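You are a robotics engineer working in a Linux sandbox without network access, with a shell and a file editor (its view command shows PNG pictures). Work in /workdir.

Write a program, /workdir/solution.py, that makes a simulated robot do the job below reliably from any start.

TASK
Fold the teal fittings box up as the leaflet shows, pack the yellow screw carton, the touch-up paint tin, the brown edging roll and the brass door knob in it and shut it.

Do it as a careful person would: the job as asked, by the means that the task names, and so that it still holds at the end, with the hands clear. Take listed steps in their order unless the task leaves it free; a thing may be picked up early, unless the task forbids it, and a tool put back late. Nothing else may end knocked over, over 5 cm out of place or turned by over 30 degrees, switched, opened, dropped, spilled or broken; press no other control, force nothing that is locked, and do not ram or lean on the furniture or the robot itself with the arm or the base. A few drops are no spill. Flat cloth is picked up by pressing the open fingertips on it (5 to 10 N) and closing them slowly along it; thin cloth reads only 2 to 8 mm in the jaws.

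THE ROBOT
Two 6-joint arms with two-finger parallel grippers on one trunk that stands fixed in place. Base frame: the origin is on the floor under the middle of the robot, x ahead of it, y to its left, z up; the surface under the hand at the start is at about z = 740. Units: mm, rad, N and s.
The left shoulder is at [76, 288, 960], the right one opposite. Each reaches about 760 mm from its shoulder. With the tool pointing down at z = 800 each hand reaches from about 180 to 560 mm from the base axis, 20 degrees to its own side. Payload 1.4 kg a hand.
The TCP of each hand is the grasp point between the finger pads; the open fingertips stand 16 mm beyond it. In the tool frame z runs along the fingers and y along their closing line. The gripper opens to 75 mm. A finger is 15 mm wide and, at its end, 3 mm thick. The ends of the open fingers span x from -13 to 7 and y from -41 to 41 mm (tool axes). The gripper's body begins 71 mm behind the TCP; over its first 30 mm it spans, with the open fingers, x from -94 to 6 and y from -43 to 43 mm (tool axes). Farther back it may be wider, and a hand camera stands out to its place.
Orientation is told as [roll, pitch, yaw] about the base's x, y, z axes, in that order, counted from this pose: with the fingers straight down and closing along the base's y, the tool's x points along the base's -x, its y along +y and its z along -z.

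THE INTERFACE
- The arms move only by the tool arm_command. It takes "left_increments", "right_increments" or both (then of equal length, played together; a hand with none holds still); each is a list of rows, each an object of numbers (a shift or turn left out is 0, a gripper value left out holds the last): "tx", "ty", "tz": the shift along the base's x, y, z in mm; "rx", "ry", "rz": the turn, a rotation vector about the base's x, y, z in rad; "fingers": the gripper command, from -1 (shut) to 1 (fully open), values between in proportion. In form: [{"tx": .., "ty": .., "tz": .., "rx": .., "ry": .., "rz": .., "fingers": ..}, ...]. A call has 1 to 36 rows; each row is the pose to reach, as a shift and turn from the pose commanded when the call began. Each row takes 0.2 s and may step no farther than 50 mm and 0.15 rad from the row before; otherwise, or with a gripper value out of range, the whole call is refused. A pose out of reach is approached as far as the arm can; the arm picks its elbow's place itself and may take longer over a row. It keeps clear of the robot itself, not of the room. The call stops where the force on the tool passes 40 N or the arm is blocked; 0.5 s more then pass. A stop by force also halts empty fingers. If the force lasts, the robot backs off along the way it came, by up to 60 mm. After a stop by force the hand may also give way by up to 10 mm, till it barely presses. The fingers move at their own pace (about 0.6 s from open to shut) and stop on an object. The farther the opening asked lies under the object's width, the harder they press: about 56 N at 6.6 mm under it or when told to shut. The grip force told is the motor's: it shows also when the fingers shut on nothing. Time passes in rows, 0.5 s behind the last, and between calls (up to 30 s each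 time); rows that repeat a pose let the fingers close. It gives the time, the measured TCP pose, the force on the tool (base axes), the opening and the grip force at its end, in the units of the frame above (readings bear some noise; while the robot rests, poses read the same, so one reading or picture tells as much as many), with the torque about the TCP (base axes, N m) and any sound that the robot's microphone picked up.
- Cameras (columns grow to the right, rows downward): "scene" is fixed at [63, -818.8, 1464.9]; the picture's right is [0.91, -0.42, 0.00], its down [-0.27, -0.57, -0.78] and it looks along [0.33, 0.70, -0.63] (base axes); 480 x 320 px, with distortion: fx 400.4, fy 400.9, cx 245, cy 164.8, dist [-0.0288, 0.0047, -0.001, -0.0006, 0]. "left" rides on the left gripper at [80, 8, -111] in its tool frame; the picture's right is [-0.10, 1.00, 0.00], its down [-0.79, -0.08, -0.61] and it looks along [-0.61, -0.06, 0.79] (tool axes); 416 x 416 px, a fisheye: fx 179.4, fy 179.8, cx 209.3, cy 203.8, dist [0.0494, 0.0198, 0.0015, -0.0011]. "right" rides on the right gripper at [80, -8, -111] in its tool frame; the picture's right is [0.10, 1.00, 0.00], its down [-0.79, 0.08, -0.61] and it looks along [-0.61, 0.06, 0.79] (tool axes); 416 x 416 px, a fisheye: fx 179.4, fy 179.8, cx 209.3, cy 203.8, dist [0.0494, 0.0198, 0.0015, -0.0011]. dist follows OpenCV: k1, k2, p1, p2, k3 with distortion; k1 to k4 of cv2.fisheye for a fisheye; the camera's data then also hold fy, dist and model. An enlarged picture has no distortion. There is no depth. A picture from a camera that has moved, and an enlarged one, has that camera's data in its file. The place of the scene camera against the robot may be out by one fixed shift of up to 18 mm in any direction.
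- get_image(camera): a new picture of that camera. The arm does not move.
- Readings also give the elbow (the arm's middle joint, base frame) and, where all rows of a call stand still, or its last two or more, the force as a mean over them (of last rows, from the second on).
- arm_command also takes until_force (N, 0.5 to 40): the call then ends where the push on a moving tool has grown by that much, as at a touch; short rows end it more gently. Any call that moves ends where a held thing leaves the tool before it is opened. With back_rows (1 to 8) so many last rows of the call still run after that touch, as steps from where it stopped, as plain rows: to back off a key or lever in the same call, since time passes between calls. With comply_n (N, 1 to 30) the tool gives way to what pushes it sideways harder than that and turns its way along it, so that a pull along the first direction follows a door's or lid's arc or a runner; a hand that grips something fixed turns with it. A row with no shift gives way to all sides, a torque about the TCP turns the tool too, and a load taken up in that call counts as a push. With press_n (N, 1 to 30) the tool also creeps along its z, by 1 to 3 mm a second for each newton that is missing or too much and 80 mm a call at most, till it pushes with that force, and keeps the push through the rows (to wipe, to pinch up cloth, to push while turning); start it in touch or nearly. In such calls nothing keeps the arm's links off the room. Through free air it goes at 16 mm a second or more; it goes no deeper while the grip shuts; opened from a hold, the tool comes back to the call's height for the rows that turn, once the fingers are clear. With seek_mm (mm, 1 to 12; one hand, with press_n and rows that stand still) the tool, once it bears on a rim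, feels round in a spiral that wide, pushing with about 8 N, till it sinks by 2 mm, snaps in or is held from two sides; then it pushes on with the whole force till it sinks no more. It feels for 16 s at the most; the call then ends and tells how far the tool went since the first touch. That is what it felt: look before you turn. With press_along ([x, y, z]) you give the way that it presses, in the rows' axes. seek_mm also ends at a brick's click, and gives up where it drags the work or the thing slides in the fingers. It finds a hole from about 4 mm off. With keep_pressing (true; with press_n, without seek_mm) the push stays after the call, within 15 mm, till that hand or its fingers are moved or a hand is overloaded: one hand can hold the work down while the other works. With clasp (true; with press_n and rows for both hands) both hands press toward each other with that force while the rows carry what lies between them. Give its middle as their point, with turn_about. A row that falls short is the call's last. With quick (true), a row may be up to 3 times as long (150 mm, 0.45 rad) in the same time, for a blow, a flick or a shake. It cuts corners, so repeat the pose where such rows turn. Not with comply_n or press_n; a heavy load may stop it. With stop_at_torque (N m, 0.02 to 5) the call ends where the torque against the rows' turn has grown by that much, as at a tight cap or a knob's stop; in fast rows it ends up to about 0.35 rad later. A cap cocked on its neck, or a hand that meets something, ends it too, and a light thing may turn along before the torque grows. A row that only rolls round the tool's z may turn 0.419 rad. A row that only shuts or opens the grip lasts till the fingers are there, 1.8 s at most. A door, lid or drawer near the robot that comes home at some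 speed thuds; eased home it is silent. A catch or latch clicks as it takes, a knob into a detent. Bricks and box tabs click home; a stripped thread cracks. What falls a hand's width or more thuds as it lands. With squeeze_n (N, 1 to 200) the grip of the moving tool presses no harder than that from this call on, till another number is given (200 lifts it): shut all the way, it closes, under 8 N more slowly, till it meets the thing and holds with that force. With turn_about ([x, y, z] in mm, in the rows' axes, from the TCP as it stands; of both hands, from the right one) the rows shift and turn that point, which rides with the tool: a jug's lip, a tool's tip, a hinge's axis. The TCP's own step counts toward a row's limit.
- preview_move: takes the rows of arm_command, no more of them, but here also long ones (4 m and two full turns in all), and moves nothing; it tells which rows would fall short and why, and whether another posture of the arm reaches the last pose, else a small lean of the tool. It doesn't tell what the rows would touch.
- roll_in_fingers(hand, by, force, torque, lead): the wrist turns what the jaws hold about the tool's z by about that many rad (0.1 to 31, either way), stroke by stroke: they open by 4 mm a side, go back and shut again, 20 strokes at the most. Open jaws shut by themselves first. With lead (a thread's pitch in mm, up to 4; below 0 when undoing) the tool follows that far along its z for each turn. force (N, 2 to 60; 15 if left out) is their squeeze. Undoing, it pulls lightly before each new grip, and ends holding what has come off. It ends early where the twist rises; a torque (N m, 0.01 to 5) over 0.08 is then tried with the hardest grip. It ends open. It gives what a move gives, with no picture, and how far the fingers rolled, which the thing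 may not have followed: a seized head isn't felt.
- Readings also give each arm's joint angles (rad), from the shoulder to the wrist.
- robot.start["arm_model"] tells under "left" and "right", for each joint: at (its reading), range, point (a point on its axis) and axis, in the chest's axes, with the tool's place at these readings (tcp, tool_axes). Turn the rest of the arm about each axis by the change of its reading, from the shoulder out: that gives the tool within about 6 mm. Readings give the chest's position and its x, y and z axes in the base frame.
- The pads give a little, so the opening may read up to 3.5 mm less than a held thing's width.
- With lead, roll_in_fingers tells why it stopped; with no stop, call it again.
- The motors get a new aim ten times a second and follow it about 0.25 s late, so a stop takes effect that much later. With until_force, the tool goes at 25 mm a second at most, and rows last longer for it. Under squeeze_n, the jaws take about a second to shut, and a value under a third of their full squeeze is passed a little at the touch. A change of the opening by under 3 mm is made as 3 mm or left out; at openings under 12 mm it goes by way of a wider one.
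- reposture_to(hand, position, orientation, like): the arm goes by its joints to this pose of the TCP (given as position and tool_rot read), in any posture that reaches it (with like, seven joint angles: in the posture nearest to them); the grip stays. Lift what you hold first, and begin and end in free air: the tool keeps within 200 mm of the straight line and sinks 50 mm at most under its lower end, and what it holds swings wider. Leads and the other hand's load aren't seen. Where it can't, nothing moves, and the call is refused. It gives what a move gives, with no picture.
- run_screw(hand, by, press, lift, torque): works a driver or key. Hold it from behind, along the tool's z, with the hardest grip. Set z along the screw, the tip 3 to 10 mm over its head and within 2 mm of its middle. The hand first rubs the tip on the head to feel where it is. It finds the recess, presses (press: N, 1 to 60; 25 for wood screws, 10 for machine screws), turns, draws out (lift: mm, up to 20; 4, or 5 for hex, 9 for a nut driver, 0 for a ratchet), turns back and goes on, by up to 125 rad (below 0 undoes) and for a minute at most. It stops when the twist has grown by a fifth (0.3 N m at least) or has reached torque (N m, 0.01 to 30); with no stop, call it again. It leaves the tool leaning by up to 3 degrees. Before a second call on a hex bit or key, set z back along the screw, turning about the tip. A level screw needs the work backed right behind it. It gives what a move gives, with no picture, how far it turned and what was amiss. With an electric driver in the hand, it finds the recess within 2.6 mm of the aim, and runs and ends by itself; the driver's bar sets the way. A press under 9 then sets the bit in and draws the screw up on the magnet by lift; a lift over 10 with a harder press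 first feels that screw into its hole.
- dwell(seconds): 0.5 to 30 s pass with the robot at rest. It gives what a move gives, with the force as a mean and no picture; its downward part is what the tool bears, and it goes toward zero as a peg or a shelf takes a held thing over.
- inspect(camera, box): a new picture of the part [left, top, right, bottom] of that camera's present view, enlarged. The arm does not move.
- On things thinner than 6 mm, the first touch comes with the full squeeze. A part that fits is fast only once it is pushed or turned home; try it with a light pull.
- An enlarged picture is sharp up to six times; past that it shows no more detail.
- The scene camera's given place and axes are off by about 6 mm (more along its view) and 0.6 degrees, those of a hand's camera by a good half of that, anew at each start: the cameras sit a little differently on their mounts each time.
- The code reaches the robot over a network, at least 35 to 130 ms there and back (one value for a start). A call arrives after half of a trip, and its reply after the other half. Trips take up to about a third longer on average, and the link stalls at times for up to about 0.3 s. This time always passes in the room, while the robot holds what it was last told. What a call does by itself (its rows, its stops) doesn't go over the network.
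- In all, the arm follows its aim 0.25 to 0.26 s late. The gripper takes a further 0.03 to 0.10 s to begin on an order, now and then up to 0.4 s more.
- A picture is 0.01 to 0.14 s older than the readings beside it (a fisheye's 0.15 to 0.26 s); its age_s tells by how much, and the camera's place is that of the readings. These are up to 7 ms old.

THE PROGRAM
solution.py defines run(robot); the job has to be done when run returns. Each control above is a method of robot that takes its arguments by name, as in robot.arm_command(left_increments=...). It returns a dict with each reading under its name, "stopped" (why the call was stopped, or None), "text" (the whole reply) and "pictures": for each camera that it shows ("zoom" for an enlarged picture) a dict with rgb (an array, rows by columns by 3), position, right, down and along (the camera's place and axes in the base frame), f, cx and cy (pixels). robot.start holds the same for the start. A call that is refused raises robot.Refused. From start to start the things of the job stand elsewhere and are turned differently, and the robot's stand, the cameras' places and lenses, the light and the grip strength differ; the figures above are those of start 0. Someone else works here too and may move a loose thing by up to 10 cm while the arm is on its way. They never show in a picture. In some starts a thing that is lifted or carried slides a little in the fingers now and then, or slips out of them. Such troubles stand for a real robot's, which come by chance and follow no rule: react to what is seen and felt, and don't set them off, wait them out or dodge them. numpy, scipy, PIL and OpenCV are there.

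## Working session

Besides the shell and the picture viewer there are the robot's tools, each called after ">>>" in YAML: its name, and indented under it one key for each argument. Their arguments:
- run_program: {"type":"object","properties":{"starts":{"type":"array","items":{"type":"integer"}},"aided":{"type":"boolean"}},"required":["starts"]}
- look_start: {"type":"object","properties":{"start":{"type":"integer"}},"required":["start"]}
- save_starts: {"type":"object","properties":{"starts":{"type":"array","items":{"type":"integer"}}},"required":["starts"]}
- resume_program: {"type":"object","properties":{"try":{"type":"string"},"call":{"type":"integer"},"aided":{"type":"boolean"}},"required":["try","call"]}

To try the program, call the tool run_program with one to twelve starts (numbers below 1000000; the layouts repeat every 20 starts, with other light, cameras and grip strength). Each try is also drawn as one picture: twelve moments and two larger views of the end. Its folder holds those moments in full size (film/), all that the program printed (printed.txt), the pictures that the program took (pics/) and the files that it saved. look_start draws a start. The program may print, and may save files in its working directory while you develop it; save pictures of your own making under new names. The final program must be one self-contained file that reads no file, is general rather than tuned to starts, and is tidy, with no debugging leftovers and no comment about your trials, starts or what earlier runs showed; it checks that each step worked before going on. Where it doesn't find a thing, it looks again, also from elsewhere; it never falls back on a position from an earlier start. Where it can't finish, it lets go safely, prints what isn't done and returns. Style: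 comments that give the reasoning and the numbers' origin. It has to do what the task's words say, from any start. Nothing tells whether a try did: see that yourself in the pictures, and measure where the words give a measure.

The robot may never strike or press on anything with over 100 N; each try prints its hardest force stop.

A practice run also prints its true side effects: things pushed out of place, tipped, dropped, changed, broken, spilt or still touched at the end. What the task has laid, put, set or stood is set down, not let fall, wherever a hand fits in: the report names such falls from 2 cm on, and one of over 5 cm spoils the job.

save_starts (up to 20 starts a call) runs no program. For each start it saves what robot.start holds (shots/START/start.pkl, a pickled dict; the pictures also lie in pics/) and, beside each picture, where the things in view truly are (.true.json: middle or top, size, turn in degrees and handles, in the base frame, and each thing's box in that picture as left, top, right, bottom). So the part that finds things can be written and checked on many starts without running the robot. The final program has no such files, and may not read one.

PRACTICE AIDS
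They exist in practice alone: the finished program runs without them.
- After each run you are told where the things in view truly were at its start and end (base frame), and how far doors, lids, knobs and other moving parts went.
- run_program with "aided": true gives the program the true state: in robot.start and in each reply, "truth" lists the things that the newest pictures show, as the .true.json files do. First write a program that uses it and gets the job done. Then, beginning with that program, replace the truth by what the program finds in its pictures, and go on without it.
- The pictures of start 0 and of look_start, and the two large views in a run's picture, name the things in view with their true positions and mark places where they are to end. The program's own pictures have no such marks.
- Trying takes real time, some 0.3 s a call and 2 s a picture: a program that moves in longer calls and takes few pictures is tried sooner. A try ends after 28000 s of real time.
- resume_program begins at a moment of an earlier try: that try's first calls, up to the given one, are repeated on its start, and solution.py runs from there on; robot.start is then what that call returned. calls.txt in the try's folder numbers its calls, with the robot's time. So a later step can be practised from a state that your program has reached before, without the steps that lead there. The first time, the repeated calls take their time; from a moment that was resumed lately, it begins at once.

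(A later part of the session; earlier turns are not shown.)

>>> run_program:
  starts: [10]
  aided: true

```text
start 10: the program crashed; ended at 189 s after 94 calls; force stops 0; side effects: spares is still touched; picture: runs/020_start10/film.png
truly, at the start (base frame, mm): teal fittings box middle [431.0, -42.0, 741.0], turned -97.0 degrees; yellow screw carton middle [265.0, 130.0, 752.0], turned -71.0 degrees; teal fittings box inside top [432.0, -42.0, 743.0], turned -97.0 degrees; touch-up paint tin middle [520.0, 223.0, 755.0], turned 151.0 degrees; brown edging roll middle [305.0, -261.0, 751.0], turned -140.0 degrees; brass door knob middle [456.0, -322.0, 753.0], turned -138.0 degrees; teal fittings box left front ear middle [345.0, 91.0, 742.0], turned to 0.0 degrees (shut 90.0, open 0.0); teal fittings box right front ear middle [314.0, -149.0, 741.0], turned to -0.0 degrees (shut 90.0, open 0.0); teal fittings box right side middle [415.0, -162.0, 741.0], turned to 0.0 degrees (shut 90.0, open 0.0); teal fittings box wall top middle [304.0, -26.0, 741.0], turned to -0.0 degrees (shut 90.0, open 0.0); teal fittings box inner wall middle [277.0, -22.0, 741.0], turned to -0.0 degrees (shut 90.0, open 0.0); teal fittings box front wall middle [331.0, -29.0, 741.0], turned to -0.0 degrees (shut 90.0, open 0.0); teal fittings box left side middle [446.0, 78.0, 741.0], turned to 0.0 degrees (shut 90.0, open 0.0); teal fittings box right back ear middle [515.0, -174.0, 742.0], turned to 0.0 degrees (shut 90.0, open 0.0); teal fittings box left back ear middle [545.0, 65.0, 741.0], turned to 0.0 degrees (shut 90.0, open 0.0); teal fittings box back wall middle [531.0, -55.0, 741.0], turned to -0.0 degrees (shut 90.0, open 0.0)
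truly, at the end (base frame, mm): teal fittings box middle [399.0, 1.0, 741.0], turned -91.0 degrees; yellow screw carton middle [306.0, 335.0, 752.0], turned -72.0 degrees; teal fittings box inside top [401.0, 1.0, 743.0], turned -91.0 degrees; touch-up paint tin middle [401.0, 334.0, 755.0], turned 150.0 degrees; brown edging roll middle [305.0, -261.0, 751.0], turned -140.0 degrees; brass door knob middle [456.0, -322.0, 753.0], turned -138.0 degrees; teal fittings box right side middle [396.0, -97.0, 766.0], turned to 84.4 degrees (shut 90.0, open 0.0); teal fittings box left front ear middle [299.0, 103.0, 765.0], turned to -1.1 degrees (shut 90.0, open 0.0); teal fittings box right front ear middle [294.0, -95.0, 765.0], turned to -0.9 degrees (shut 90.0, open 0.0); teal fittings box front wall middle [298.0, 4.0, 742.0], turned to 0.9 degrees (shut 90.0, open 0.0); teal fittings box right back ear middle [497.0, -100.0, 765.0], turned to -1.0 degrees (shut 90.0, open 0.0); teal fittings box back wall middle [500.0, -1.0, 741.0], turned to 0.1 degrees (shut 90.0, open 0.0); teal fittings box left side middle [401.0, 100.0, 766.0], turned to 84.7 degrees (shut 90.0, open 0.0); teal fittings box wall top middle [271.0, 5.0, 742.0], turned to 0.1 degrees (shut 90.0, open 0.0); teal fittings box inner wall middle [244.0, 5.0, 743.0], turned to 0.0 degrees (shut 90.0, open 0.0); teal fittings box left back ear middle [502.0, 98.0, 765.0], turned to -0.8 degrees (shut 90.0, open 0.0)
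truly, parts that move: teal fittings box left front ear turns from 90 (shut) to 0 (open) degrees: 0 at the start, -13.7 to 0.6 on the way, -1.1 at the end; teal fittings box right front ear turns from 90 (shut) to 0 (open) degrees: -0 at the start, -14.4 to 0.1 on the way, -0.9 at the end; teal fittings box right side turns from 90 (shut) to 0 (open) degrees: 0 at the start, 0 to 143 on the way, 84.4 at the end; teal fittings box wall top turns from 90 (shut) to 0 (open) degrees: -0 at the start, -0 to 0.1 on the way, 0.1 at the end; teal fittings box inner wall turns from 90 (shut) to 0 (open) degrees: -0 at the start, -0 to -0 on the way, 0 at the end; teal fittings box front wall turns from 90 (shut) to 0 (open) degrees: -0 at the start, -0 to 1 on the way, 0.9 at the end; teal fittings box left side turns from 90 (shut) to 0 (open) degrees: 0 at the start, 0 to 142.6 on the way, 84.7 at the end; teal fittings box right back ear turns from 90 (shut) to 0 (open) degrees: 0 at the start, -14.7 to 0.1 on the way, -1 at the end
ls17 llw1 rfe-1 rs85
73 gripped l [ -0.  120.2  29.7] [  3.  117.6  35.6] F [ 0.3 -0.9 -2.7] w2 ls45 llw1 rfe-1 rs84
74 95 tool 93 l [-0.  93.3 38.2] [ 2.1 88.7 40.2] F [-0.7  0.8  1.6] w2 ls92 rs84 rfe-1 llw1
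75 55 tool 55 l [  0.  117.6  31.7] [  0.  117.5  31.5] F [-0.1  0.1  0.3] w2 ls54 llw1 rfe-1 rs84
76 free l [  0.  149.2  76.7] [  0.3 149.   76.8] F [0.  0.1 0.4] w24 ls45 rfe-1 rs84 llw1
([392.0, -7.0, 742.0], -90.0, 0)
80 over l [  0.  115.   17.1] [ -1.1 114.9  15.1] F [ 0.1 -0.1 -0.2] w27 ls45 llw1 rfe-1 rs84
81 gripped l [  0.  111.9  19.9] [  0.5 110.6  21.5] F [-0.   0.3  0.2] w2 ls49 bw-1 llw1 rfe-1 rs84
82 70 tool 69 l [  0.  104.7  24.1] [ -1.  104.2  25. ] F [ 1.  -0.6 -1.7] w2 ls69 fw1 bw-1 rs84 llw1 rfe-1
([399.0, -1.0, 743.0], -91.0, 1)
87 146 tool 145 l [ 0.  76.6 14.9] [ 5.2 72.2 27.6] F [ 0.3 -0.3  0.2] w2 ls140 lfe-6 lbe-5 rs84 rfe-1 rbe-1
88 held l [ 0.  76.6 14.9] [ 4.  72.7 24.7] F [ 0.3 -0.   0.2] w2 ls143 lfe-14 lbe-14 fw1 bw-1 rs84 rfe-1 rbe-1
89 88 tool 89 l [-0.  97.3 25.5] [  0.7 100.9  25.9] F [ 0.1 -0.1  0.3] w2 ls89 lfe-1 lbe-1 fw1 bw-1 rs84 llw1 rfe-1
90 free l [-0.  99.3 80.5] [  1.3 101.5  82.8] F [-0.3  0.2  0.8] w24 ls85 lfe-1 lbe-1 fw1 rs84 rfe-1 llw1
([399.0, 1.0, 742.0], -91.0, 0)
sides done 91
([399.0, 1.0, 741.0], -91.0, 0)
   !! 94 ["left hand out of reach, approached as far as the arm can: row 10 (row 10: the arm would meet the robot's body; short by 13.0 mm and 0.0 rad)"]
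Traceback (most recent call last):
  File "solution.py", line 364, in run
    ears(g,1); ears(g,-1); print('ears done',g.n)
    ~~~~^^^^^
  File "solution.py", line 355, in ears
    ear(g,-1,m); ear(g,1,m); park(g,h); release(g,o); park(g,o); print(boxpose(g.last)); g.b=truebox(g.last)
    ~~~^^^^^^^^
  File "solution.py", line 346, in ear
    g.move({h:[Way([*p0[:2],max(p0[2],815)],Ra),Way(s.p+UP*45,R,56),s]},step=25); sh(g,h,'beside')
    ~~~~~~^^^^^^^^^^^^^^^^^^^^^^^^^^^^^^^^^^^^^^^^^^^^^^^^^^^^^^^^^^^^^^^^^^^^^^
  File "solution.py", line 162, in move
    return s.send(rows,**kw)
           ~~~~~~^^^^^^^^^^^
  File "solution.py", line 177, in send
    if r['stopped'] or 'out of reach' in r['text']: raise Exception('stopped')
                                                    ^^^^^^^^^^^^^^^^^^^^^^^^^^
Exception: stopped
```

```bash
cd /workdir; cut -c1-130 $(ls -d runs/* | tail -1)/printed.txt | grep  "carton\|tin\|held\|done\|^(\|!!" | head -26
```

```text
6 carton l [-185.7  150.5   10. ] [-189.1  150.     6.2] F [-0.4  0.5  4.3] w42 
11 carton l [-176.6  363.2   80. ] [-174.3  362.4   82.3] F [ 0.3  0.2 -1.4] w75 
16 tin l [ 56.  273.9  10. ] [ 55.3 273.4   7.4] F [-0.7  0.1  1.8] w40 
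18 tin l [-77.3 375.4  80. ] [-76.5 375.3  81.9] F [ 0.2  0.1 -0.4] w75 
([428.0, -39.0, 742.0], -97.0, 0)
([399.0, -1.0, 742.0], -90.0, 0)
53 held r [  0.  -76.6  14.9] [  1.  -71.5  20.8] F [ 0.1 -0.6  0.1] w2 rs143 rfe-14 rbe-15 bw-1 ls1 lfe1
([396.0, 0.0, 742.0], -89.0, 0)
([392.0, -7.0, 742.0], -90.0, 0)
([399.0, -1.0, 743.0], -91.0, 1)
88 held l [ 0.  76.6 14.9] [ 4.  72.7 24.7] F [ 0.3 -0.   0.2] w2 ls143 lfe-14 lbe-14 fw1 bw-1 rs84 rfe-1 rbe-1
([399.0, 1.0, 742.0], -91.0, 0)
sides done 91
([399.0, 1.0, 741.0], -91.0, 0)
   !! 94 ["left hand out of reach, approached as far as the arm can: row 10 (row 10: the arm would meet the robot's body; short by
    ears(g,1); ears(g,-1); print('ears done',g.n)
```

```bash
cd /workdir; ls dev runs; wc -l dev/*.py
```

```text
dev:
D.pkl
a.png
b.png
ctl0.py
ctl1.py
dry.py
e1.py
e2.py
e3.py
e4.py
e5.py
e6.py
geo.py
kin0.py
lg.py
lib0.py
m_left.png
m_right.png
m_scene.png
mk.sh
mont.py
prim.py
r1.py
summ.py
t1.py
t2.py
t3.py
t4.py
t5.py
t6.py
t7.py
t8.py
t9.py
vis0.py

runs:
002_start1
003_start2
004_start5
005_start5
006_start10
006_start6
007_start10
008_start10
009_start10
010_start10
011_start10
012_start10
013_start10
014_start10
015_start10
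016_start10
017_start10
018_start10
019_start10
020_start10
   97 dev/ctl0.py
  105 dev/ctl1.py
   39 dev/dry.py
   23 dev/e1.py
   17 dev/e2.py
   26 dev/e3.py
   28 dev/e4.py
   31 dev/e5.py
   10 dev/e6.py
   24 dev/geo.py
   21 dev/kin0.py
    7 dev/lg.py
  110 dev/lib0.py
   14 dev/mont.py
  140 dev/prim.py
   12 dev/r1.py
   17 dev/summ.py
   20 dev/t1.py
   19 dev/t2.py
   24 dev/t3.py
   18 dev/t4.py
   20 dev/t5.py
   19 dev/t6.py
   37 dev/t7.py
   33 dev/t8.py
   16 dev/t9.py
   50 dev/vis0.py
  977 total
```

```bash
cd /workdir; cat dev/lib0.py dev/ctl1.py
```

```text
import numpy as np, pickle, cv2
from scipy.spatial.transform import Rotation as Rot
R0=np.diag([-1.,1,-1])
def rv(v): return Rot.from_rotvec(v).as_matrix()
def logR(R): return Rot.from_matrix(R).as_rotvec()
def rpy(r): return Rot.from_euler('xyz',r).as_matrix()@R0
LOG=[]
class Rig:
    def __init__(s,robot):
        s.r=robot; s.last=robot.start
        s.cmd={h:[s.pose(h)[0],s.pose(h)[1] if robot.start['t']>0 else R0.copy()] for h in('left','right')}
        LOG.append(('start',{}, {k:v for k,v in robot.start.items()},None))
    def call(s,name,**kw):
        r=getattr(s.r,name)(**kw)
        if 'left_position' in r: s.last=r
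        LOG.append((name,kw,r,{h:[c[0].copy(),c[1].copy()] for h,c in s.cmd.items()}))
        return r
    def pose(s,h): return np.array(s.last[h+'_position']),rpy(s.last[h+'_tool_rot'])
    def move(s,step=30,rstep=0.12,hold=0,**kw):
        """left=/right=: list of (p,R,fingers) commanded waypoints, same count"""
        hs=[h for h in('left','right') if h in kw]
        W={h:kw.pop(h) for h in hs}
        rows={h:[] for h in hs}; prev={h:tuple(s.cmd[h]) for h in hs}
        for i in range(len(W[hs[0]])):
            n=1
            for h in hs:
                p,R,f=W[h][i]
                n=max(n,int(np.ceil(np.linalg.norm(p-prev[h][0])/step)),int(np.ceil(np.linalg.norm(logR(R@prev[h][1].T))/rstep)))
            for h in hs:
                p,R,f=W[h][i]; p=np.array(p,float); w=logR(R@prev[h][1].T)
                for k in range(1,n+1):
                    rows[h].append((prev[h][0]+(p-prev[h][0])*k/n, rv(w*k/n)@prev[h][1], f))
                prev[h]=(p,R)
        for h in hs: rows[h]+=[rows[h][-1]]*hold
        N=len(rows[hs[0]])
        for a in range(0,N,36):
            args={}
            for h in hs:
                L=[]
                for p,R,f in rows[h][a:a+36]:
                    d=p-s.cmd[h][0]; w=logR(R@s.cmd[h][1].T)
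                    row=dict(zip(('tx','ty','tz','rx','ry','rz'),map(float,[*d,*w])))
                    if f is not None: row['fingers']=float(f)
                    L.append(row)
                args[h+'_increments']=L
                s.cmd[h]=[p.copy(),R.copy()]
            r=s.call('arm_command',**args,**kw)
            if r['stopped']:
                print('STOP',r['stopped'])
                for h in hs: s.cmd[h]=list(s.pose(h))
                break
        return r
def save():
    pickle.dump(LOG,open('log.pkl','wb'))
np.set_printoptions(precision=1,suppress=True,linewidth=200)
# ---- kinematics (both arms written as the right one; the left's readings are mirrored)
SY={'left':300.,'right':-300.}
QLO=np.array([-2.58309,-1.53589,0.03491,-1.53589,0.03491,-2.05949]);QHI=np.array([3.01942,2.05949,3.05433,1.53589,3.10669,2.05949])
def Rx(a): c,s=np.cos(a),np.sin(a); return np.array([[1,0,0],[0,c,-s],[0,s,c]])
def Ry(a): c,s=np.cos(a),np.sin(a); return np.array([[c,0,s],[0,1,0],[-s,0,c]])
def Rz(a): c,s=np.cos(a),np.sin(a); return np.array([[c,-s,0],[s,c,0],[0,0,1]])
def chain(h,q):
    m=1 if h=='right' else -1
    A=Rz(m*q[0]); p0=np.array([60,SY[h],960.]); p1=p0+A@[20,0,0]
    B=A@Ry(q[1]); p2=p1+B@[0,0,264]
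    C=B@Ry(q[2]-np.pi/2); p3=p2+C@[245,0,60]
    D=C@Ry(q[3]-np.pi/2); p4=p3+D@[0,0,-74]
    E=D@Rx(-m*(q[4]-np.pi/2)); F=E@Rz(-m*q[5])
    p=p4+F@[-44,0,-166.3]
    return p,F@R0,[p0,p1,p2,p3,p4,p4],[m*A[:,2],A[:,1],A[:,1],A[:,1],-m*D[:,0],-m*E[:,2]]
def fk(h,q): return chain(h,q)[:2]
def jac(h,q):
    p,R,P,A=chain(h,q)
    return np.array([np.r_[np.cross(a,p-o),a] for o,a in zip(P,A)]).T
def ik(h,p,R):
    m=1 if h=='right' else -1
    F=R@R0; W=p-F@[-44,0,-166.3]-[60,SY[h],960]
    a=np.arctan2(W[1],W[0]); L=Rz(-a)@F
    th=np.arctan2(L[0,2],L[2,2]); b=np.arcsin(np.clip(-L[1,2],-1,1)); c=np.arctan2(L[1,0],L[1,1])
    x=np.hypot(W[0],W[1])-20+74*np.sin(th); z=W[2]+74*np.cos(th)
    l1,l2=264,np.hypot(245,60); d=np.hypot(x,z)
    k=(l1*l1+d*d-l2*l2)/(2*l1*d)
    if abs(k)>1: return None
    q2=np.arctan2(x,z)-np.arccos(k)
    q3=np.arctan2(x-l1*np.sin(q2),z-l1*np.cos(q2))-q2+np.arctan2(60,245)
    return np.array([m*a,q2,q3,th-q2-q3+np.pi,np.pi/2-m*b,-m*c])
def margin(h,p,R):
    q=ik(h,p,R)
    return -9 if q is None else min((q-QLO).min(),(QHI-q).min())
def joints(r,h): return np.array(r[h+'_joint angles'])[[0,1,3,4,5,6]]
def project(c,P):
    d=np.asarray(P,float)-c['position']; x,y,z=d@c['right'],d@c['down'],d@c['along']
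    k=c.get('dist')
    if c.get('model')=='fisheye':
        r=np.hypot(x,y)+1e-9; t=np.arctan2(r,z); t2=t*t
        s=t*(1+t2*(k[0]+t2*(k[1]+t2*(k[2]+t2*k[3]))))/r; a,b=x*s,y*s
    else:
        z=np.maximum(z,1e-3); a,b=x/z,y/z
        if k is not None:
            r2=a*a+b*b; s=1+r2*(k[0]+r2*(k[1]+r2*k[4]))
            a,b=a*s+2*k[2]*a*b+k[3]*(r2+2*a*a),b*s+k[2]*(r2+2*b*b)+2*k[3]*a*b
    return np.stack([c['cx']+c['f']*a,c['cy']+c.get('fy',c['f'])*b],-1)
def zoom(g,P,w=150,cam='scene'):
    c=g.scene; x,y=project(c,P)
    return g.call('inspect',camera='scene',box=[int(x-w/2),int(y-w/3),int(x+w/2),int(y+w/3)])
def angles(r,names=None):
    return {''.join(w[0] for w in t['name'][18:].split()) if t['name'][18:] not in('lid',) else 'lid':round(t['now']) for t in r['truth'] if 'now' in t}
def boxpose(r):
    for t in r['truth']:
        if t['name']=='teal fittings box': return t['centre'],t['yaw'],t['tilt']
A=np.array; rad=np.radians; deg=np.degrees
FRIC=A([3.8,16,9.5,11.5,9.5,8])/1000
TIP=A([0,0,16.]);KP=A([80,80,80,20,10,10.]);UP=A([0,0,1.]);ZERO=np.zeros(3)
OTHER={'left':'right','right':'left'}
def tipjac(h,q):
    p,R,P,X=chain(h,q); p=p+R@TIP
    return A([np.cross(a,p-o) for o,a in zip(P,X)]).T/1000
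def unit(v): return A(v,float)/np.linalg.norm(v)
class Way:
    def __init__(s,p,R,w=None,F=ZERO): s.p,s.R,s.w,s.F=A(p,float),R,w,A(F,float)
class Ctl:
    def __init__(s,robot,off):
        s.r=robot; s.last=robot.start; s.off={h:A(o)/1000 for h,o in off.items()}
        s.cmd={};s.F={};s.des={};s.dir={};s.bias={};s.scene=None;s.w={};s.check=True;s.n=0
        for h in SY: s.sync(h); s.w[h]=s.last[h+'_gripper_width']
        LOG.append(('start',{},dict(robot.start),None))
    def state(s): return pickle.dumps((s.cmd,s.F,s.des,s.dir,s.bias,s.w,s.off))
    def q(s,h): return ik(h,A(s.last[h+'_position']),rpy(s.last[h+'_tool_rot']))
    def sync(s,h):
        s.des[h]=s.q(h); s.cmd[h]=fk(h,s.des[h]); s.dir[h]=np.zeros(6); s.bias[h]=np.zeros(6); s.F[h]=np.zeros(3)
    def call(s,name,**kw):
        r=getattr(s.r,name)(**kw); s.n+=1
        if 'left_position' in r: s.last=r
        LOG.append((name,kw,r,s.state()))
        return r
    def width(s,h): return s.last[h+'_gripper_width']
    def tip(s,h,q=None):
        p,R=fk(h,(s.q(h) if q is None else q)+s.off[h]); return p+R@TIP,R
    def aim(s,h): return s.tip(h,s.des[h])
    def home(s,h,p,r=(0,0,0)):
        s.call('reposture_to',hand=h,position=list(p),orientation=list(r)); s.sync(h); s.cmd[h]=(A(p,float),rpy(r))
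    def move(s,W,step=25,rstep=0.1,hold=0,**kw):
        hs=list(W); W={h:[w] if isinstance(w,Way) else w for h,w in W.items()}
        rows={h:[] for h in hs}; prev={h:s.aim(h) for h in hs}
        for i in range(max(len(w) for w in W.values())):
            T={h:W[h][min(i,len(W[h])-1)] for h in hs}
            n=max(1,*[int(np.ceil(x-1e-6)) for h,t in T.items() for x in(np.linalg.norm(t.F-s.F[h])/4,np.linalg.norm(t.p-prev[h][0])/step,np.linalg.norm(logR(t.R@prev[h][1].T))/rstep)])
            for h,t in T.items():
                w=logR(t.R@prev[h][1].T)
                for k in range(1,n+1):
                    Rk=rv(w*k/n)@prev[h][1]; pk=prev[h][0]+(t.p-prev[h][0])*k/n
                    q=ik(h,pk-Rk@TIP,Rk)
                    if q is None or min((q-s.off[h]-QLO).min(),(QHI-q+s.off[h]).min())<0.02: raise Exception(f'reach {h} {pk} {q}')
                    q=q-s.off[h]
                    s.dir[h]=np.clip(s.dir[h]+(q-s.des[h])/0.0015,-1,1); s.des[h]=q
                    Fk=s.F[h]+(t.F-s.F[h])*k/n
                    f=None if t.w is None else (s.w[h]+(t.w-s.w[h])*k/n if t.w>0 else 0)/37.5-1
                    rows[h].append((*fk(h,q+FRIC*s.dir[h]+s.bias[h]+tipjac(h,q).T@Fk/KP),f))
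                prev[h]=(t.p,t.R); s.F[h]=t.F
                if t.w is not None: s.w[h]=t.w
        for h in hs: rows[h]+=[rows[h][-1]]*hold
        return s.send(rows,**kw)
    def send(s,rows,**kw):
        hs=list(rows)
        for a in range(0,len(rows[hs[0]]),36):
            args={}
            for h in hs:
                L=[]
                for p,R,f in rows[h][a:a+36]:
                    row=dict(zip(('tx','ty','tz','rx','ry','rz'),map(float,[*(p-s.cmd[h][0]),*logR(R@s.cmd[h][1].T)])))
                    if f is not None: row['fingers']=float(np.clip(f,-1,1))
                    L.append(row)
                args[h+'_increments']=L; s.cmd[h]=(p,R)
            r=s.call('arm_command',**args,**kw)
            odd=[l for l in r['text'].split('\n') if l and not l.startswith(('stops so far','t:','left_','right_','chest','left joints','right joints'))]
            if odd: print('   !!',s.n,[o[:170] for o in odd])
            if r['stopped'] or 'out of reach' in r['text']: raise Exception('stopped')
        return r
    def settle(s,h,tol=1.0,n=3):
        for _ in range(n):
            e=s.des[h]-s.q(h)
            if np.linalg.norm(s.tip(h)[0]-s.aim(h)[0])<tol: break
            qc=ik(h,*s.cmd[h]); want=np.where(abs(e)>0.001,np.sign(e),s.dir[h])
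            qc=qc+np.where(abs(e)>0.001,e,0)+FRIC*(want-s.dir[h])*0.85
            s.dir[h]=want; s.bias[h]=np.clip(qc-s.des[h]-FRIC*want,-0.02,0.02)
            s.send({h:[(*fk(h,qc),None)]})
    def force(s,h,known=1):
        q=s.q(h); e=ik(h,*s.cmd[h])-q-known*FRIC*s.dir[h]; J=tipjac(h,q); w=1/(FRIC*KP+0.03)
        return np.linalg.lstsq(J.T*w[:,None],KP*e*w,rcond=None)[0]
class Box:
    def __init__(s,x,y,a): s.o=A([x,y,740.]); s.a=a; s.B=Rz(a)
    def d(s,u,v,z): return s.B@A([u,v,z],float)
    def p(s,u,v,z): return s.o+s.B@A([u,v,z],float)
    def inv(s,p): return s.B.T@(p-s.o)
def truebox(r):
    c,y,t=boxpose(r); return Box(c[0],c[1],np.radians(y+90))
OFF10={'left':[-22,1,5,18,-29,-42],'right':[-14,-4,19,-8,-17,75]}
def sh(g,h,tag=''):
    b=g.b
    print(g.n,tag,h[0],b.inv(g.aim(h)[0]),b.inv(g.tip(h)[0]),'F',b.B.T@g.force(h),'w%.0f'%g.width(h),' '.join(f'{k}{v}' for k,v in angles(g.last).items() if v))
def grip(h,p,e,tilt=0,roll=0):
    """fingers down, closing along e; tilt (deg) about the closing line, away from the arm's foot; roll: tips toward +e"""
    t=np.cross(UP,e); t*=np.sign(t@(p-[60,SY[h],0]))
    x=-t; R=np.c_[x,np.cross(-UP,x),-UP]
    return rv(np.cross(e,UP)*rad(roll))@rv(np.cross(t,UP)*rad(tilt))@R
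def look(g,cam='scene'):
    g.call('get_image',camera=cam); g.b=truebox(g.last); return g.b
def resume(robot,run,call):
    g=Ctl(robot,OFF10); L=pickle.load(open(f'/workdir/runs/{run}/log.pkl','rb'))
    g.cmd,g.F,g.des,g.dir,g.bias,g.w,g.off=pickle.loads(L[call-pickle.load(open(f'/workdir/runs/{run}/n0.pkl','rb'))][3]); g.n=call
    return g
def begin(robot,run=None,call=0):
    g=resume(robot,run,call) if run else Ctl(robot,OFF10)
    pickle.dump(call,open('n0.pkl','wb')); g.b=truebox(robot.start) if not run else look(g)
    return g
```

```bash
cd /workdir; cat dev/prim.py dev/e6.py dev/mk.sh
```

```text
def park(g,*hs):
    W={}
    for h in hs:
        p,R=g.aim(h); m=1 if h=='left' else -1
        W[h]=[Way([*p[:2],max(p[2],815)],R),Way([330,290*m,840],R0)]
    g.move(W,step=35,rstep=0.11)
def hold(g,h,p,R,N=16,F=ZERO):
    p0,Ra=g.aim(h)
    g.move({h:[Way([*p0[:2],max(p0[2],815)],Ra),Way([*p[:2],815],R,0)]},step=35,rstep=0.11)
    g.move({h:[Way(p+UP*12,R),Way(p,R),Way(p,R,None,F-UP*N)]},step=15)
def release(g,h,dz=70):
    p,R=g.tip(h); p0,Ra=g.aim(h)
    g.move({h:[Way(p,Ra),Way(p+UP*dz,Ra)]},step=20)
def drag(g,to,N=7):
    b=g.b; W={};pts={}
    for h,m in(('left',1),('right',-1)):
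        pts[h]=(0,120*m,3); p=b.p(*pts[h]); W[h]=grip(h,p,A([0,1.,0]),12,-12*m)
    g.move({h:Way(b.p(*pts[h])+UP*60,W[h],0) for h in SY},step=35)
    g.move({h:[Way(b.p(*pts[h])+UP*10,W[h]),Way(b.p(*pts[h]),W[h]),Way(b.p(*pts[h]),W[h],None,-UP*N)] for h in SY},step=15)
    at={h:b.inv(g.tip(h)[0]) for h in SY}
    for k in range(10):
        P={h:g.tip(h)[0] for h in SY}; E={h:(to.p(*at[h])-P[h])*[1,1,0] for h in SY}; far=max(np.linalg.norm(e) for e in E.values())
        if far<5: break
        if k==0: pull={h:2. for h in SY}
        else:
            for h in SY: pull[h]+=np.clip(0.15*((g.aim(h)[0]-P[h])@unit(E[h])),-2,2)
        g.move({h:Way(P[h]+E[h]*min(1,25/far),W[h],None,-UP*N+pull[h]*E[h]/max(np.linalg.norm(E[h]),8)) for h in SY},step=7)
        c=truebox(g.last); print(g.n,boxpose(g.last),[(c.inv(g.tip(h)[0])-at[h],round(pull[h],1),g.force(h)) for h in SY])
    g.move({h:[Way(g.tip(h)[0],W[h]),Way(g.tip(h)[0]+UP*60,W[h])] for h in SY},step=20)
    print(boxpose(g.last)); g.b=truebox(g.last)
def pinch_lift(g,h,hinge,e,L,rolls,tilt=0,N=19,sq=15):
    d1=75-L-7; f1=hinge-e*d1+UP*(3+4*np.sin(rad(tilt)))
    def at(roll,w,dz=0,F=ZERO,open=None):
        R=grip(h,hinge,e,tilt,roll); y=R[:,1]*np.sign(R[:,1]@e)
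        return Way(f1+y*w/2+UP*dz,R,open,F)
    p0,Ra=g.aim(h)
    g.move({h:[Way([*p0[:2],max(p0[2],800)],Ra),at(-2.3,75,60,open=75),at(-2.3,75,12)]},step=30); g.settle(h,1.5)
    g.move({h:[at(-2.3,75),at(-2.3,75,0,-UP*N*0.7)]},step=6); sh(g,h,'down')
    g.move({h:at(-2.3,68,0,-UP*N,open=0)},hold=5,squeeze_n=sq); sh(g,h,'shut')
    for roll in rolls:
        w=g.width(h)
        g.move({h:at(roll,w-1,0,-UP*N)},rstep=0.06); sh(g,h,roll)
    p,R=g.tip(h)
    g.move({h:[Way(p+UP*6,R,75),Way(p+UP*6,R,75),Way(p+UP*55,grip(h,hinge,e,tilt,0))]},squeeze_n=200); sh(g,h,'free')
    g.b=truebox(g.last)
def sweep(g,h,hinge,e,L,end,tilt=0,lean=35,wait=0,probe=()):
    r=L-12
    def at(t,rr=r):
        a=rad(t); n=e*np.sin(a)-UP*np.cos(a)
        return Way(hinge+UP*1.5+rr*(e*np.cos(a)+UP*np.sin(a))+4*n,grip(h,hinge,e,tilt,-np.interp(t,[60,150],[lean,10])),0)
    R=at(0).R; p0,Ra=g.aim(h); z=UP*(6+4*np.sin(rad(tilt)))
    g.move({h:[Way([*p0[:2],max(p0[2],800)],Ra),Way(hinge+e*(L+14)+UP*55,R,0),Way(hinge+e*(L+10)+z,R)]},step=25); g.settle(h,1.5)
    g.move({h:Way(hinge+e*(L-6)+z,R)},step=8); sh(g,h,'under')
    t=20
    for t1 in(*probe,end):
        g.move({h:[at(x) for x in np.linspace(t,t1,int(abs(t1-t)/10)+1)]},step=9); sh(g,h,t1); t=t1
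    if wait: g.call('dwell',seconds=wait); sh(g,h,'held')
    g.move({h:[at(x) for x in np.linspace(end,60,7)]+[Way(at(60).p+UP*40+e*10,at(60).R)]},step=14); sh(g,h,'free')
def spring(t): return 0.62*(t-12)
def on_panel(h,hinge,e,r,t,tilt,w=None,side=0,F=ZERO):
    a=rad(t); n=UP*np.cos(a)-e*np.sin(a)
    return Way(hinge+UP*1.5+r*(e*np.cos(a)+UP*np.sin(a))+side*n,grip(h,hinge,e,tilt,t-90),w,F)
def take_panel(g,h,hinge,e,L,t0,tilt):
    t=max(t0,50); a0,a=rad(t0),rad(t); corner=5*np.sin(rad(tilt))
    d=min(24,(L*np.sin(a0)-4.5)/np.sin(a)-corner); w=26
    along=e*np.cos(a)+UP*np.sin(a); n=UP*np.cos(a)-e*np.sin(a); R=grip(h,hinge,e,tilt,t-90)
    edge=hinge+UP*1.5+L*(e*np.cos(a0)+UP*np.sin(a0))
    p0,Ra=g.aim(h); up=Way([*p0[:2],max(p0[2],805)],Ra)
    if t0<40:
        c=edge-along*d+n*(w/2-3)
        g.move({h:[up,Way(c+e*14+UP*45,R,w),Way(c+e*14,R)]},step=25); g.settle(h,1.5); sh(g,h,'beside')
        g.move({h:Way(c,R)},step=7); sh(g,h,'under')
    else:
        g.move({h:[up,Way(edge+along*40,R,w),Way(edge+along*8,R)]},step=25); g.settle(h,1.5)
        g.move({h:Way(edge-along*d,R)},step=10); sh(g,h,'over')
    g.move({h:on_panel(h,hinge,e,L-d,t,tilt,0)},step=5,hold=3); sh(g,h,'gripped')
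    return L-d,t
def turn_panel(g,h,hinge,e,r,t0,t1,tilt):
    g.move({h:[on_panel(h,hinge,e,r,t,tilt) for t in np.linspace(t0,t1,int(abs(t1-t0)/6)+2)[1:]]},rstep=0.11)
    n=g.tip(h)[1][:,1]; n=n*np.sign(n@on_panel(h,hinge,e,0,t1,0,side=1).p-n@hinge-n[2]*1.5)
    sh(g,h,f'{t1:.0f} tool {deg(np.arctan2(-n@e,n[2])):.0f}')
def let_go(g,h,w=24):
    p,R=g.aim(h); out=np.cross(R[:,1],np.cross(UP,R[:,1])); out/=np.linalg.norm(out)
    g.move({h:[Way(p,R,w),Way(p,R,w),Way(p+out*55,R)]},step=15); sh(g,h,'free'); print(boxpose(g.last)); g.b=truebox(g.last)
def ang(g,key):
    for cam in(None,'scene','left','right'):
        if cam: look(g,cam)
        if key in angles(g.last): return angles(g.last)[key]
    raise Exception('unseen '+key)
def side(g,m,to=None):
    h='left' if m>0 else 'right'; key=h[0]+'s'
    fr=lambda b:(b.p(0,96.5*m,0),b.d(0,m,0))
    for k in range(8):
        a=ang(g,key)
        if a>=84: break
        if a<14: pinch_lift(g,h,*fr(g.b),48,(17,) if a<3 else (12,24),tilt=15,sq=13)
        elif a<35:
            r,t=take_panel(g,h,*fr(g.b),48,a,15); turn_panel(g,h,*fr(g.b),r,t,95,15); turn_panel(g,h,*fr(g.b),r,95,55,15); let_go(g,h)
        else:
            r,t=take_panel(g,h,*fr(g.b),48,a,40); turn_panel(g,h,*fr(g.b),r,t,70,40)
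            if to:
                w=on_panel(h,*fr(to),r,70,40); g.move({h:w},step=10,rstep=0.05); g.settle(h); print(boxpose(g.last)); g.b=to
            turn_panel(g,h,*fr(g.b),r,70,146,40); g.call('dwell',seconds=10); sh(g,h,'held')
            turn_panel(g,h,*fr(g.b),r,146,88,40); let_go(g,h)
    park(g,h)

def thing(g,name):
    for cam in(None,'scene','left','right'):
        if cam: look(g,cam)
        for t in g.last['truth']:
            if t['name'].endswith(name) and not t['name'].startswith('goal'): return t
def shift_item(g,h,name,to,e=(0,1,0),z=10,lift=8,dz=0,w=75,tilt=10,e2=None):
    t=thing(g,name); p=A([*t['centre'][:2],740+z]); R=grip(h,p,A(e,float),tilt); to=A([*to[:2],740+z+dz])
    R2=R if e2 is None else grip(h,to,A(e2,float),tilt)
    p0,Ra=g.aim(h)
    g.move({h:[Way([*p0[:2],max(p0[2],815)],Ra),Way(p+UP*70,R,75),Way(p+UP*35,R)]},step=35); g.settle(h,1.5)
    g.move({h:[Way(p,R)]},step=12); g.move({h:Way(p,R,0)},hold=5,squeeze_n=25); sh(g,h,name)
    g.move({h:[Way(p+UP*lift,R),Way(to+UP*lift,R2),Way(to+UP*min(lift,45),R2)]},step=20); g.settle(h,1.5)
    g.move({h:[Way(to,R2),Way(to,R2),Way(to,R2,w),Way(to,R2),Way(to,R2),Way(to+UP*70,R2)]},step=12,squeeze_n=200); sh(g,h,name)
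def ear(g,su,m,end=146):
    h='left' if m>0 else 'right'; key=h[0]+('f' if su<0 else 'b')+'e'
    for k in range(3):
        a=ang(g,key); b=g.b
        if a>=80: break
        R=grip(h,b.o,b.d(0,1,0),20); r=38
        def at(t,w,back=0):
            t=rad(t); c=np.hypot(13*np.sin(t),4*np.cos(t))+back
            u=73.2+r*np.cos(t)+c*np.sin(t); v=96.5-r*np.sin(t)+c*np.cos(t)+1.5
            return Way(b.p(su*u,m*(v+w/2),29),R,w)
        p0,Ra=g.aim(h); s=at(a,56,12)
        g.move({h:[Way([*p0[:2],max(p0[2],815)],Ra),Way(s.p+UP*45,R,56),s]},step=25); sh(g,h,'beside')
        g.move({h:[at(t,56) for t in np.arange(a,136,12)]},step=9); sh(g,h,'round')
        w=3+48*np.tan(rad(180-end)); p=b.p(su*(73.2-36),m*(98-w/2),29)
        g.move({h:Way(p,R,w)},step=5,hold=2); sh(g,h,'pinched')
        g.call('dwell',seconds=10); sh(g,h,'held')
        g.move({h:[at(t,56) for t in(130,115,100,85,70)]+[Way(at(70,56).p+UP*45,R)]},step=12); sh(g,h,'free'); print(boxpose(g.last)); g.b=truebox(g.last); end+=4
def ears(g,m):
    h='left' if m>0 else 'right'; o=OTHER[h]; b=g.b; p=b.p(0,-50*m,3)
    hold(g,o,p,grip(o,p,b.d(0,m,0),15,12),N=10); print(boxpose(g.last)); g.b=truebox(g.last)
    ear(g,-1,m); ear(g,1,m); park(g,h); release(g,o); park(g,o); print(boxpose(g.last)); g.b=truebox(g.last)
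def run(robot):
    try:
        g=begin(robot)
        g.home('left',[330,300,900]); g.home('right',[330,-250,900])
        a=rad(thing(g,'carton')['yaw'])
        shift_item(g,'left','carton',(300,340),(-np.sin(a),np.cos(a),0)); shift_item(g,'left','tin',(400,340),tilt=20); park(g,'left')
        PA=Box(400,0,0)
        side(g,-1,PA); side(g,1,PA); print('sides done',g.n)
        ears(g,1); ears(g,-1); print('ears done',g.n)
    finally: save()
cd /workdir; cat dev/lib0.py dev/ctl1.py dev/prim.py dev/$1.py > solution.py
```

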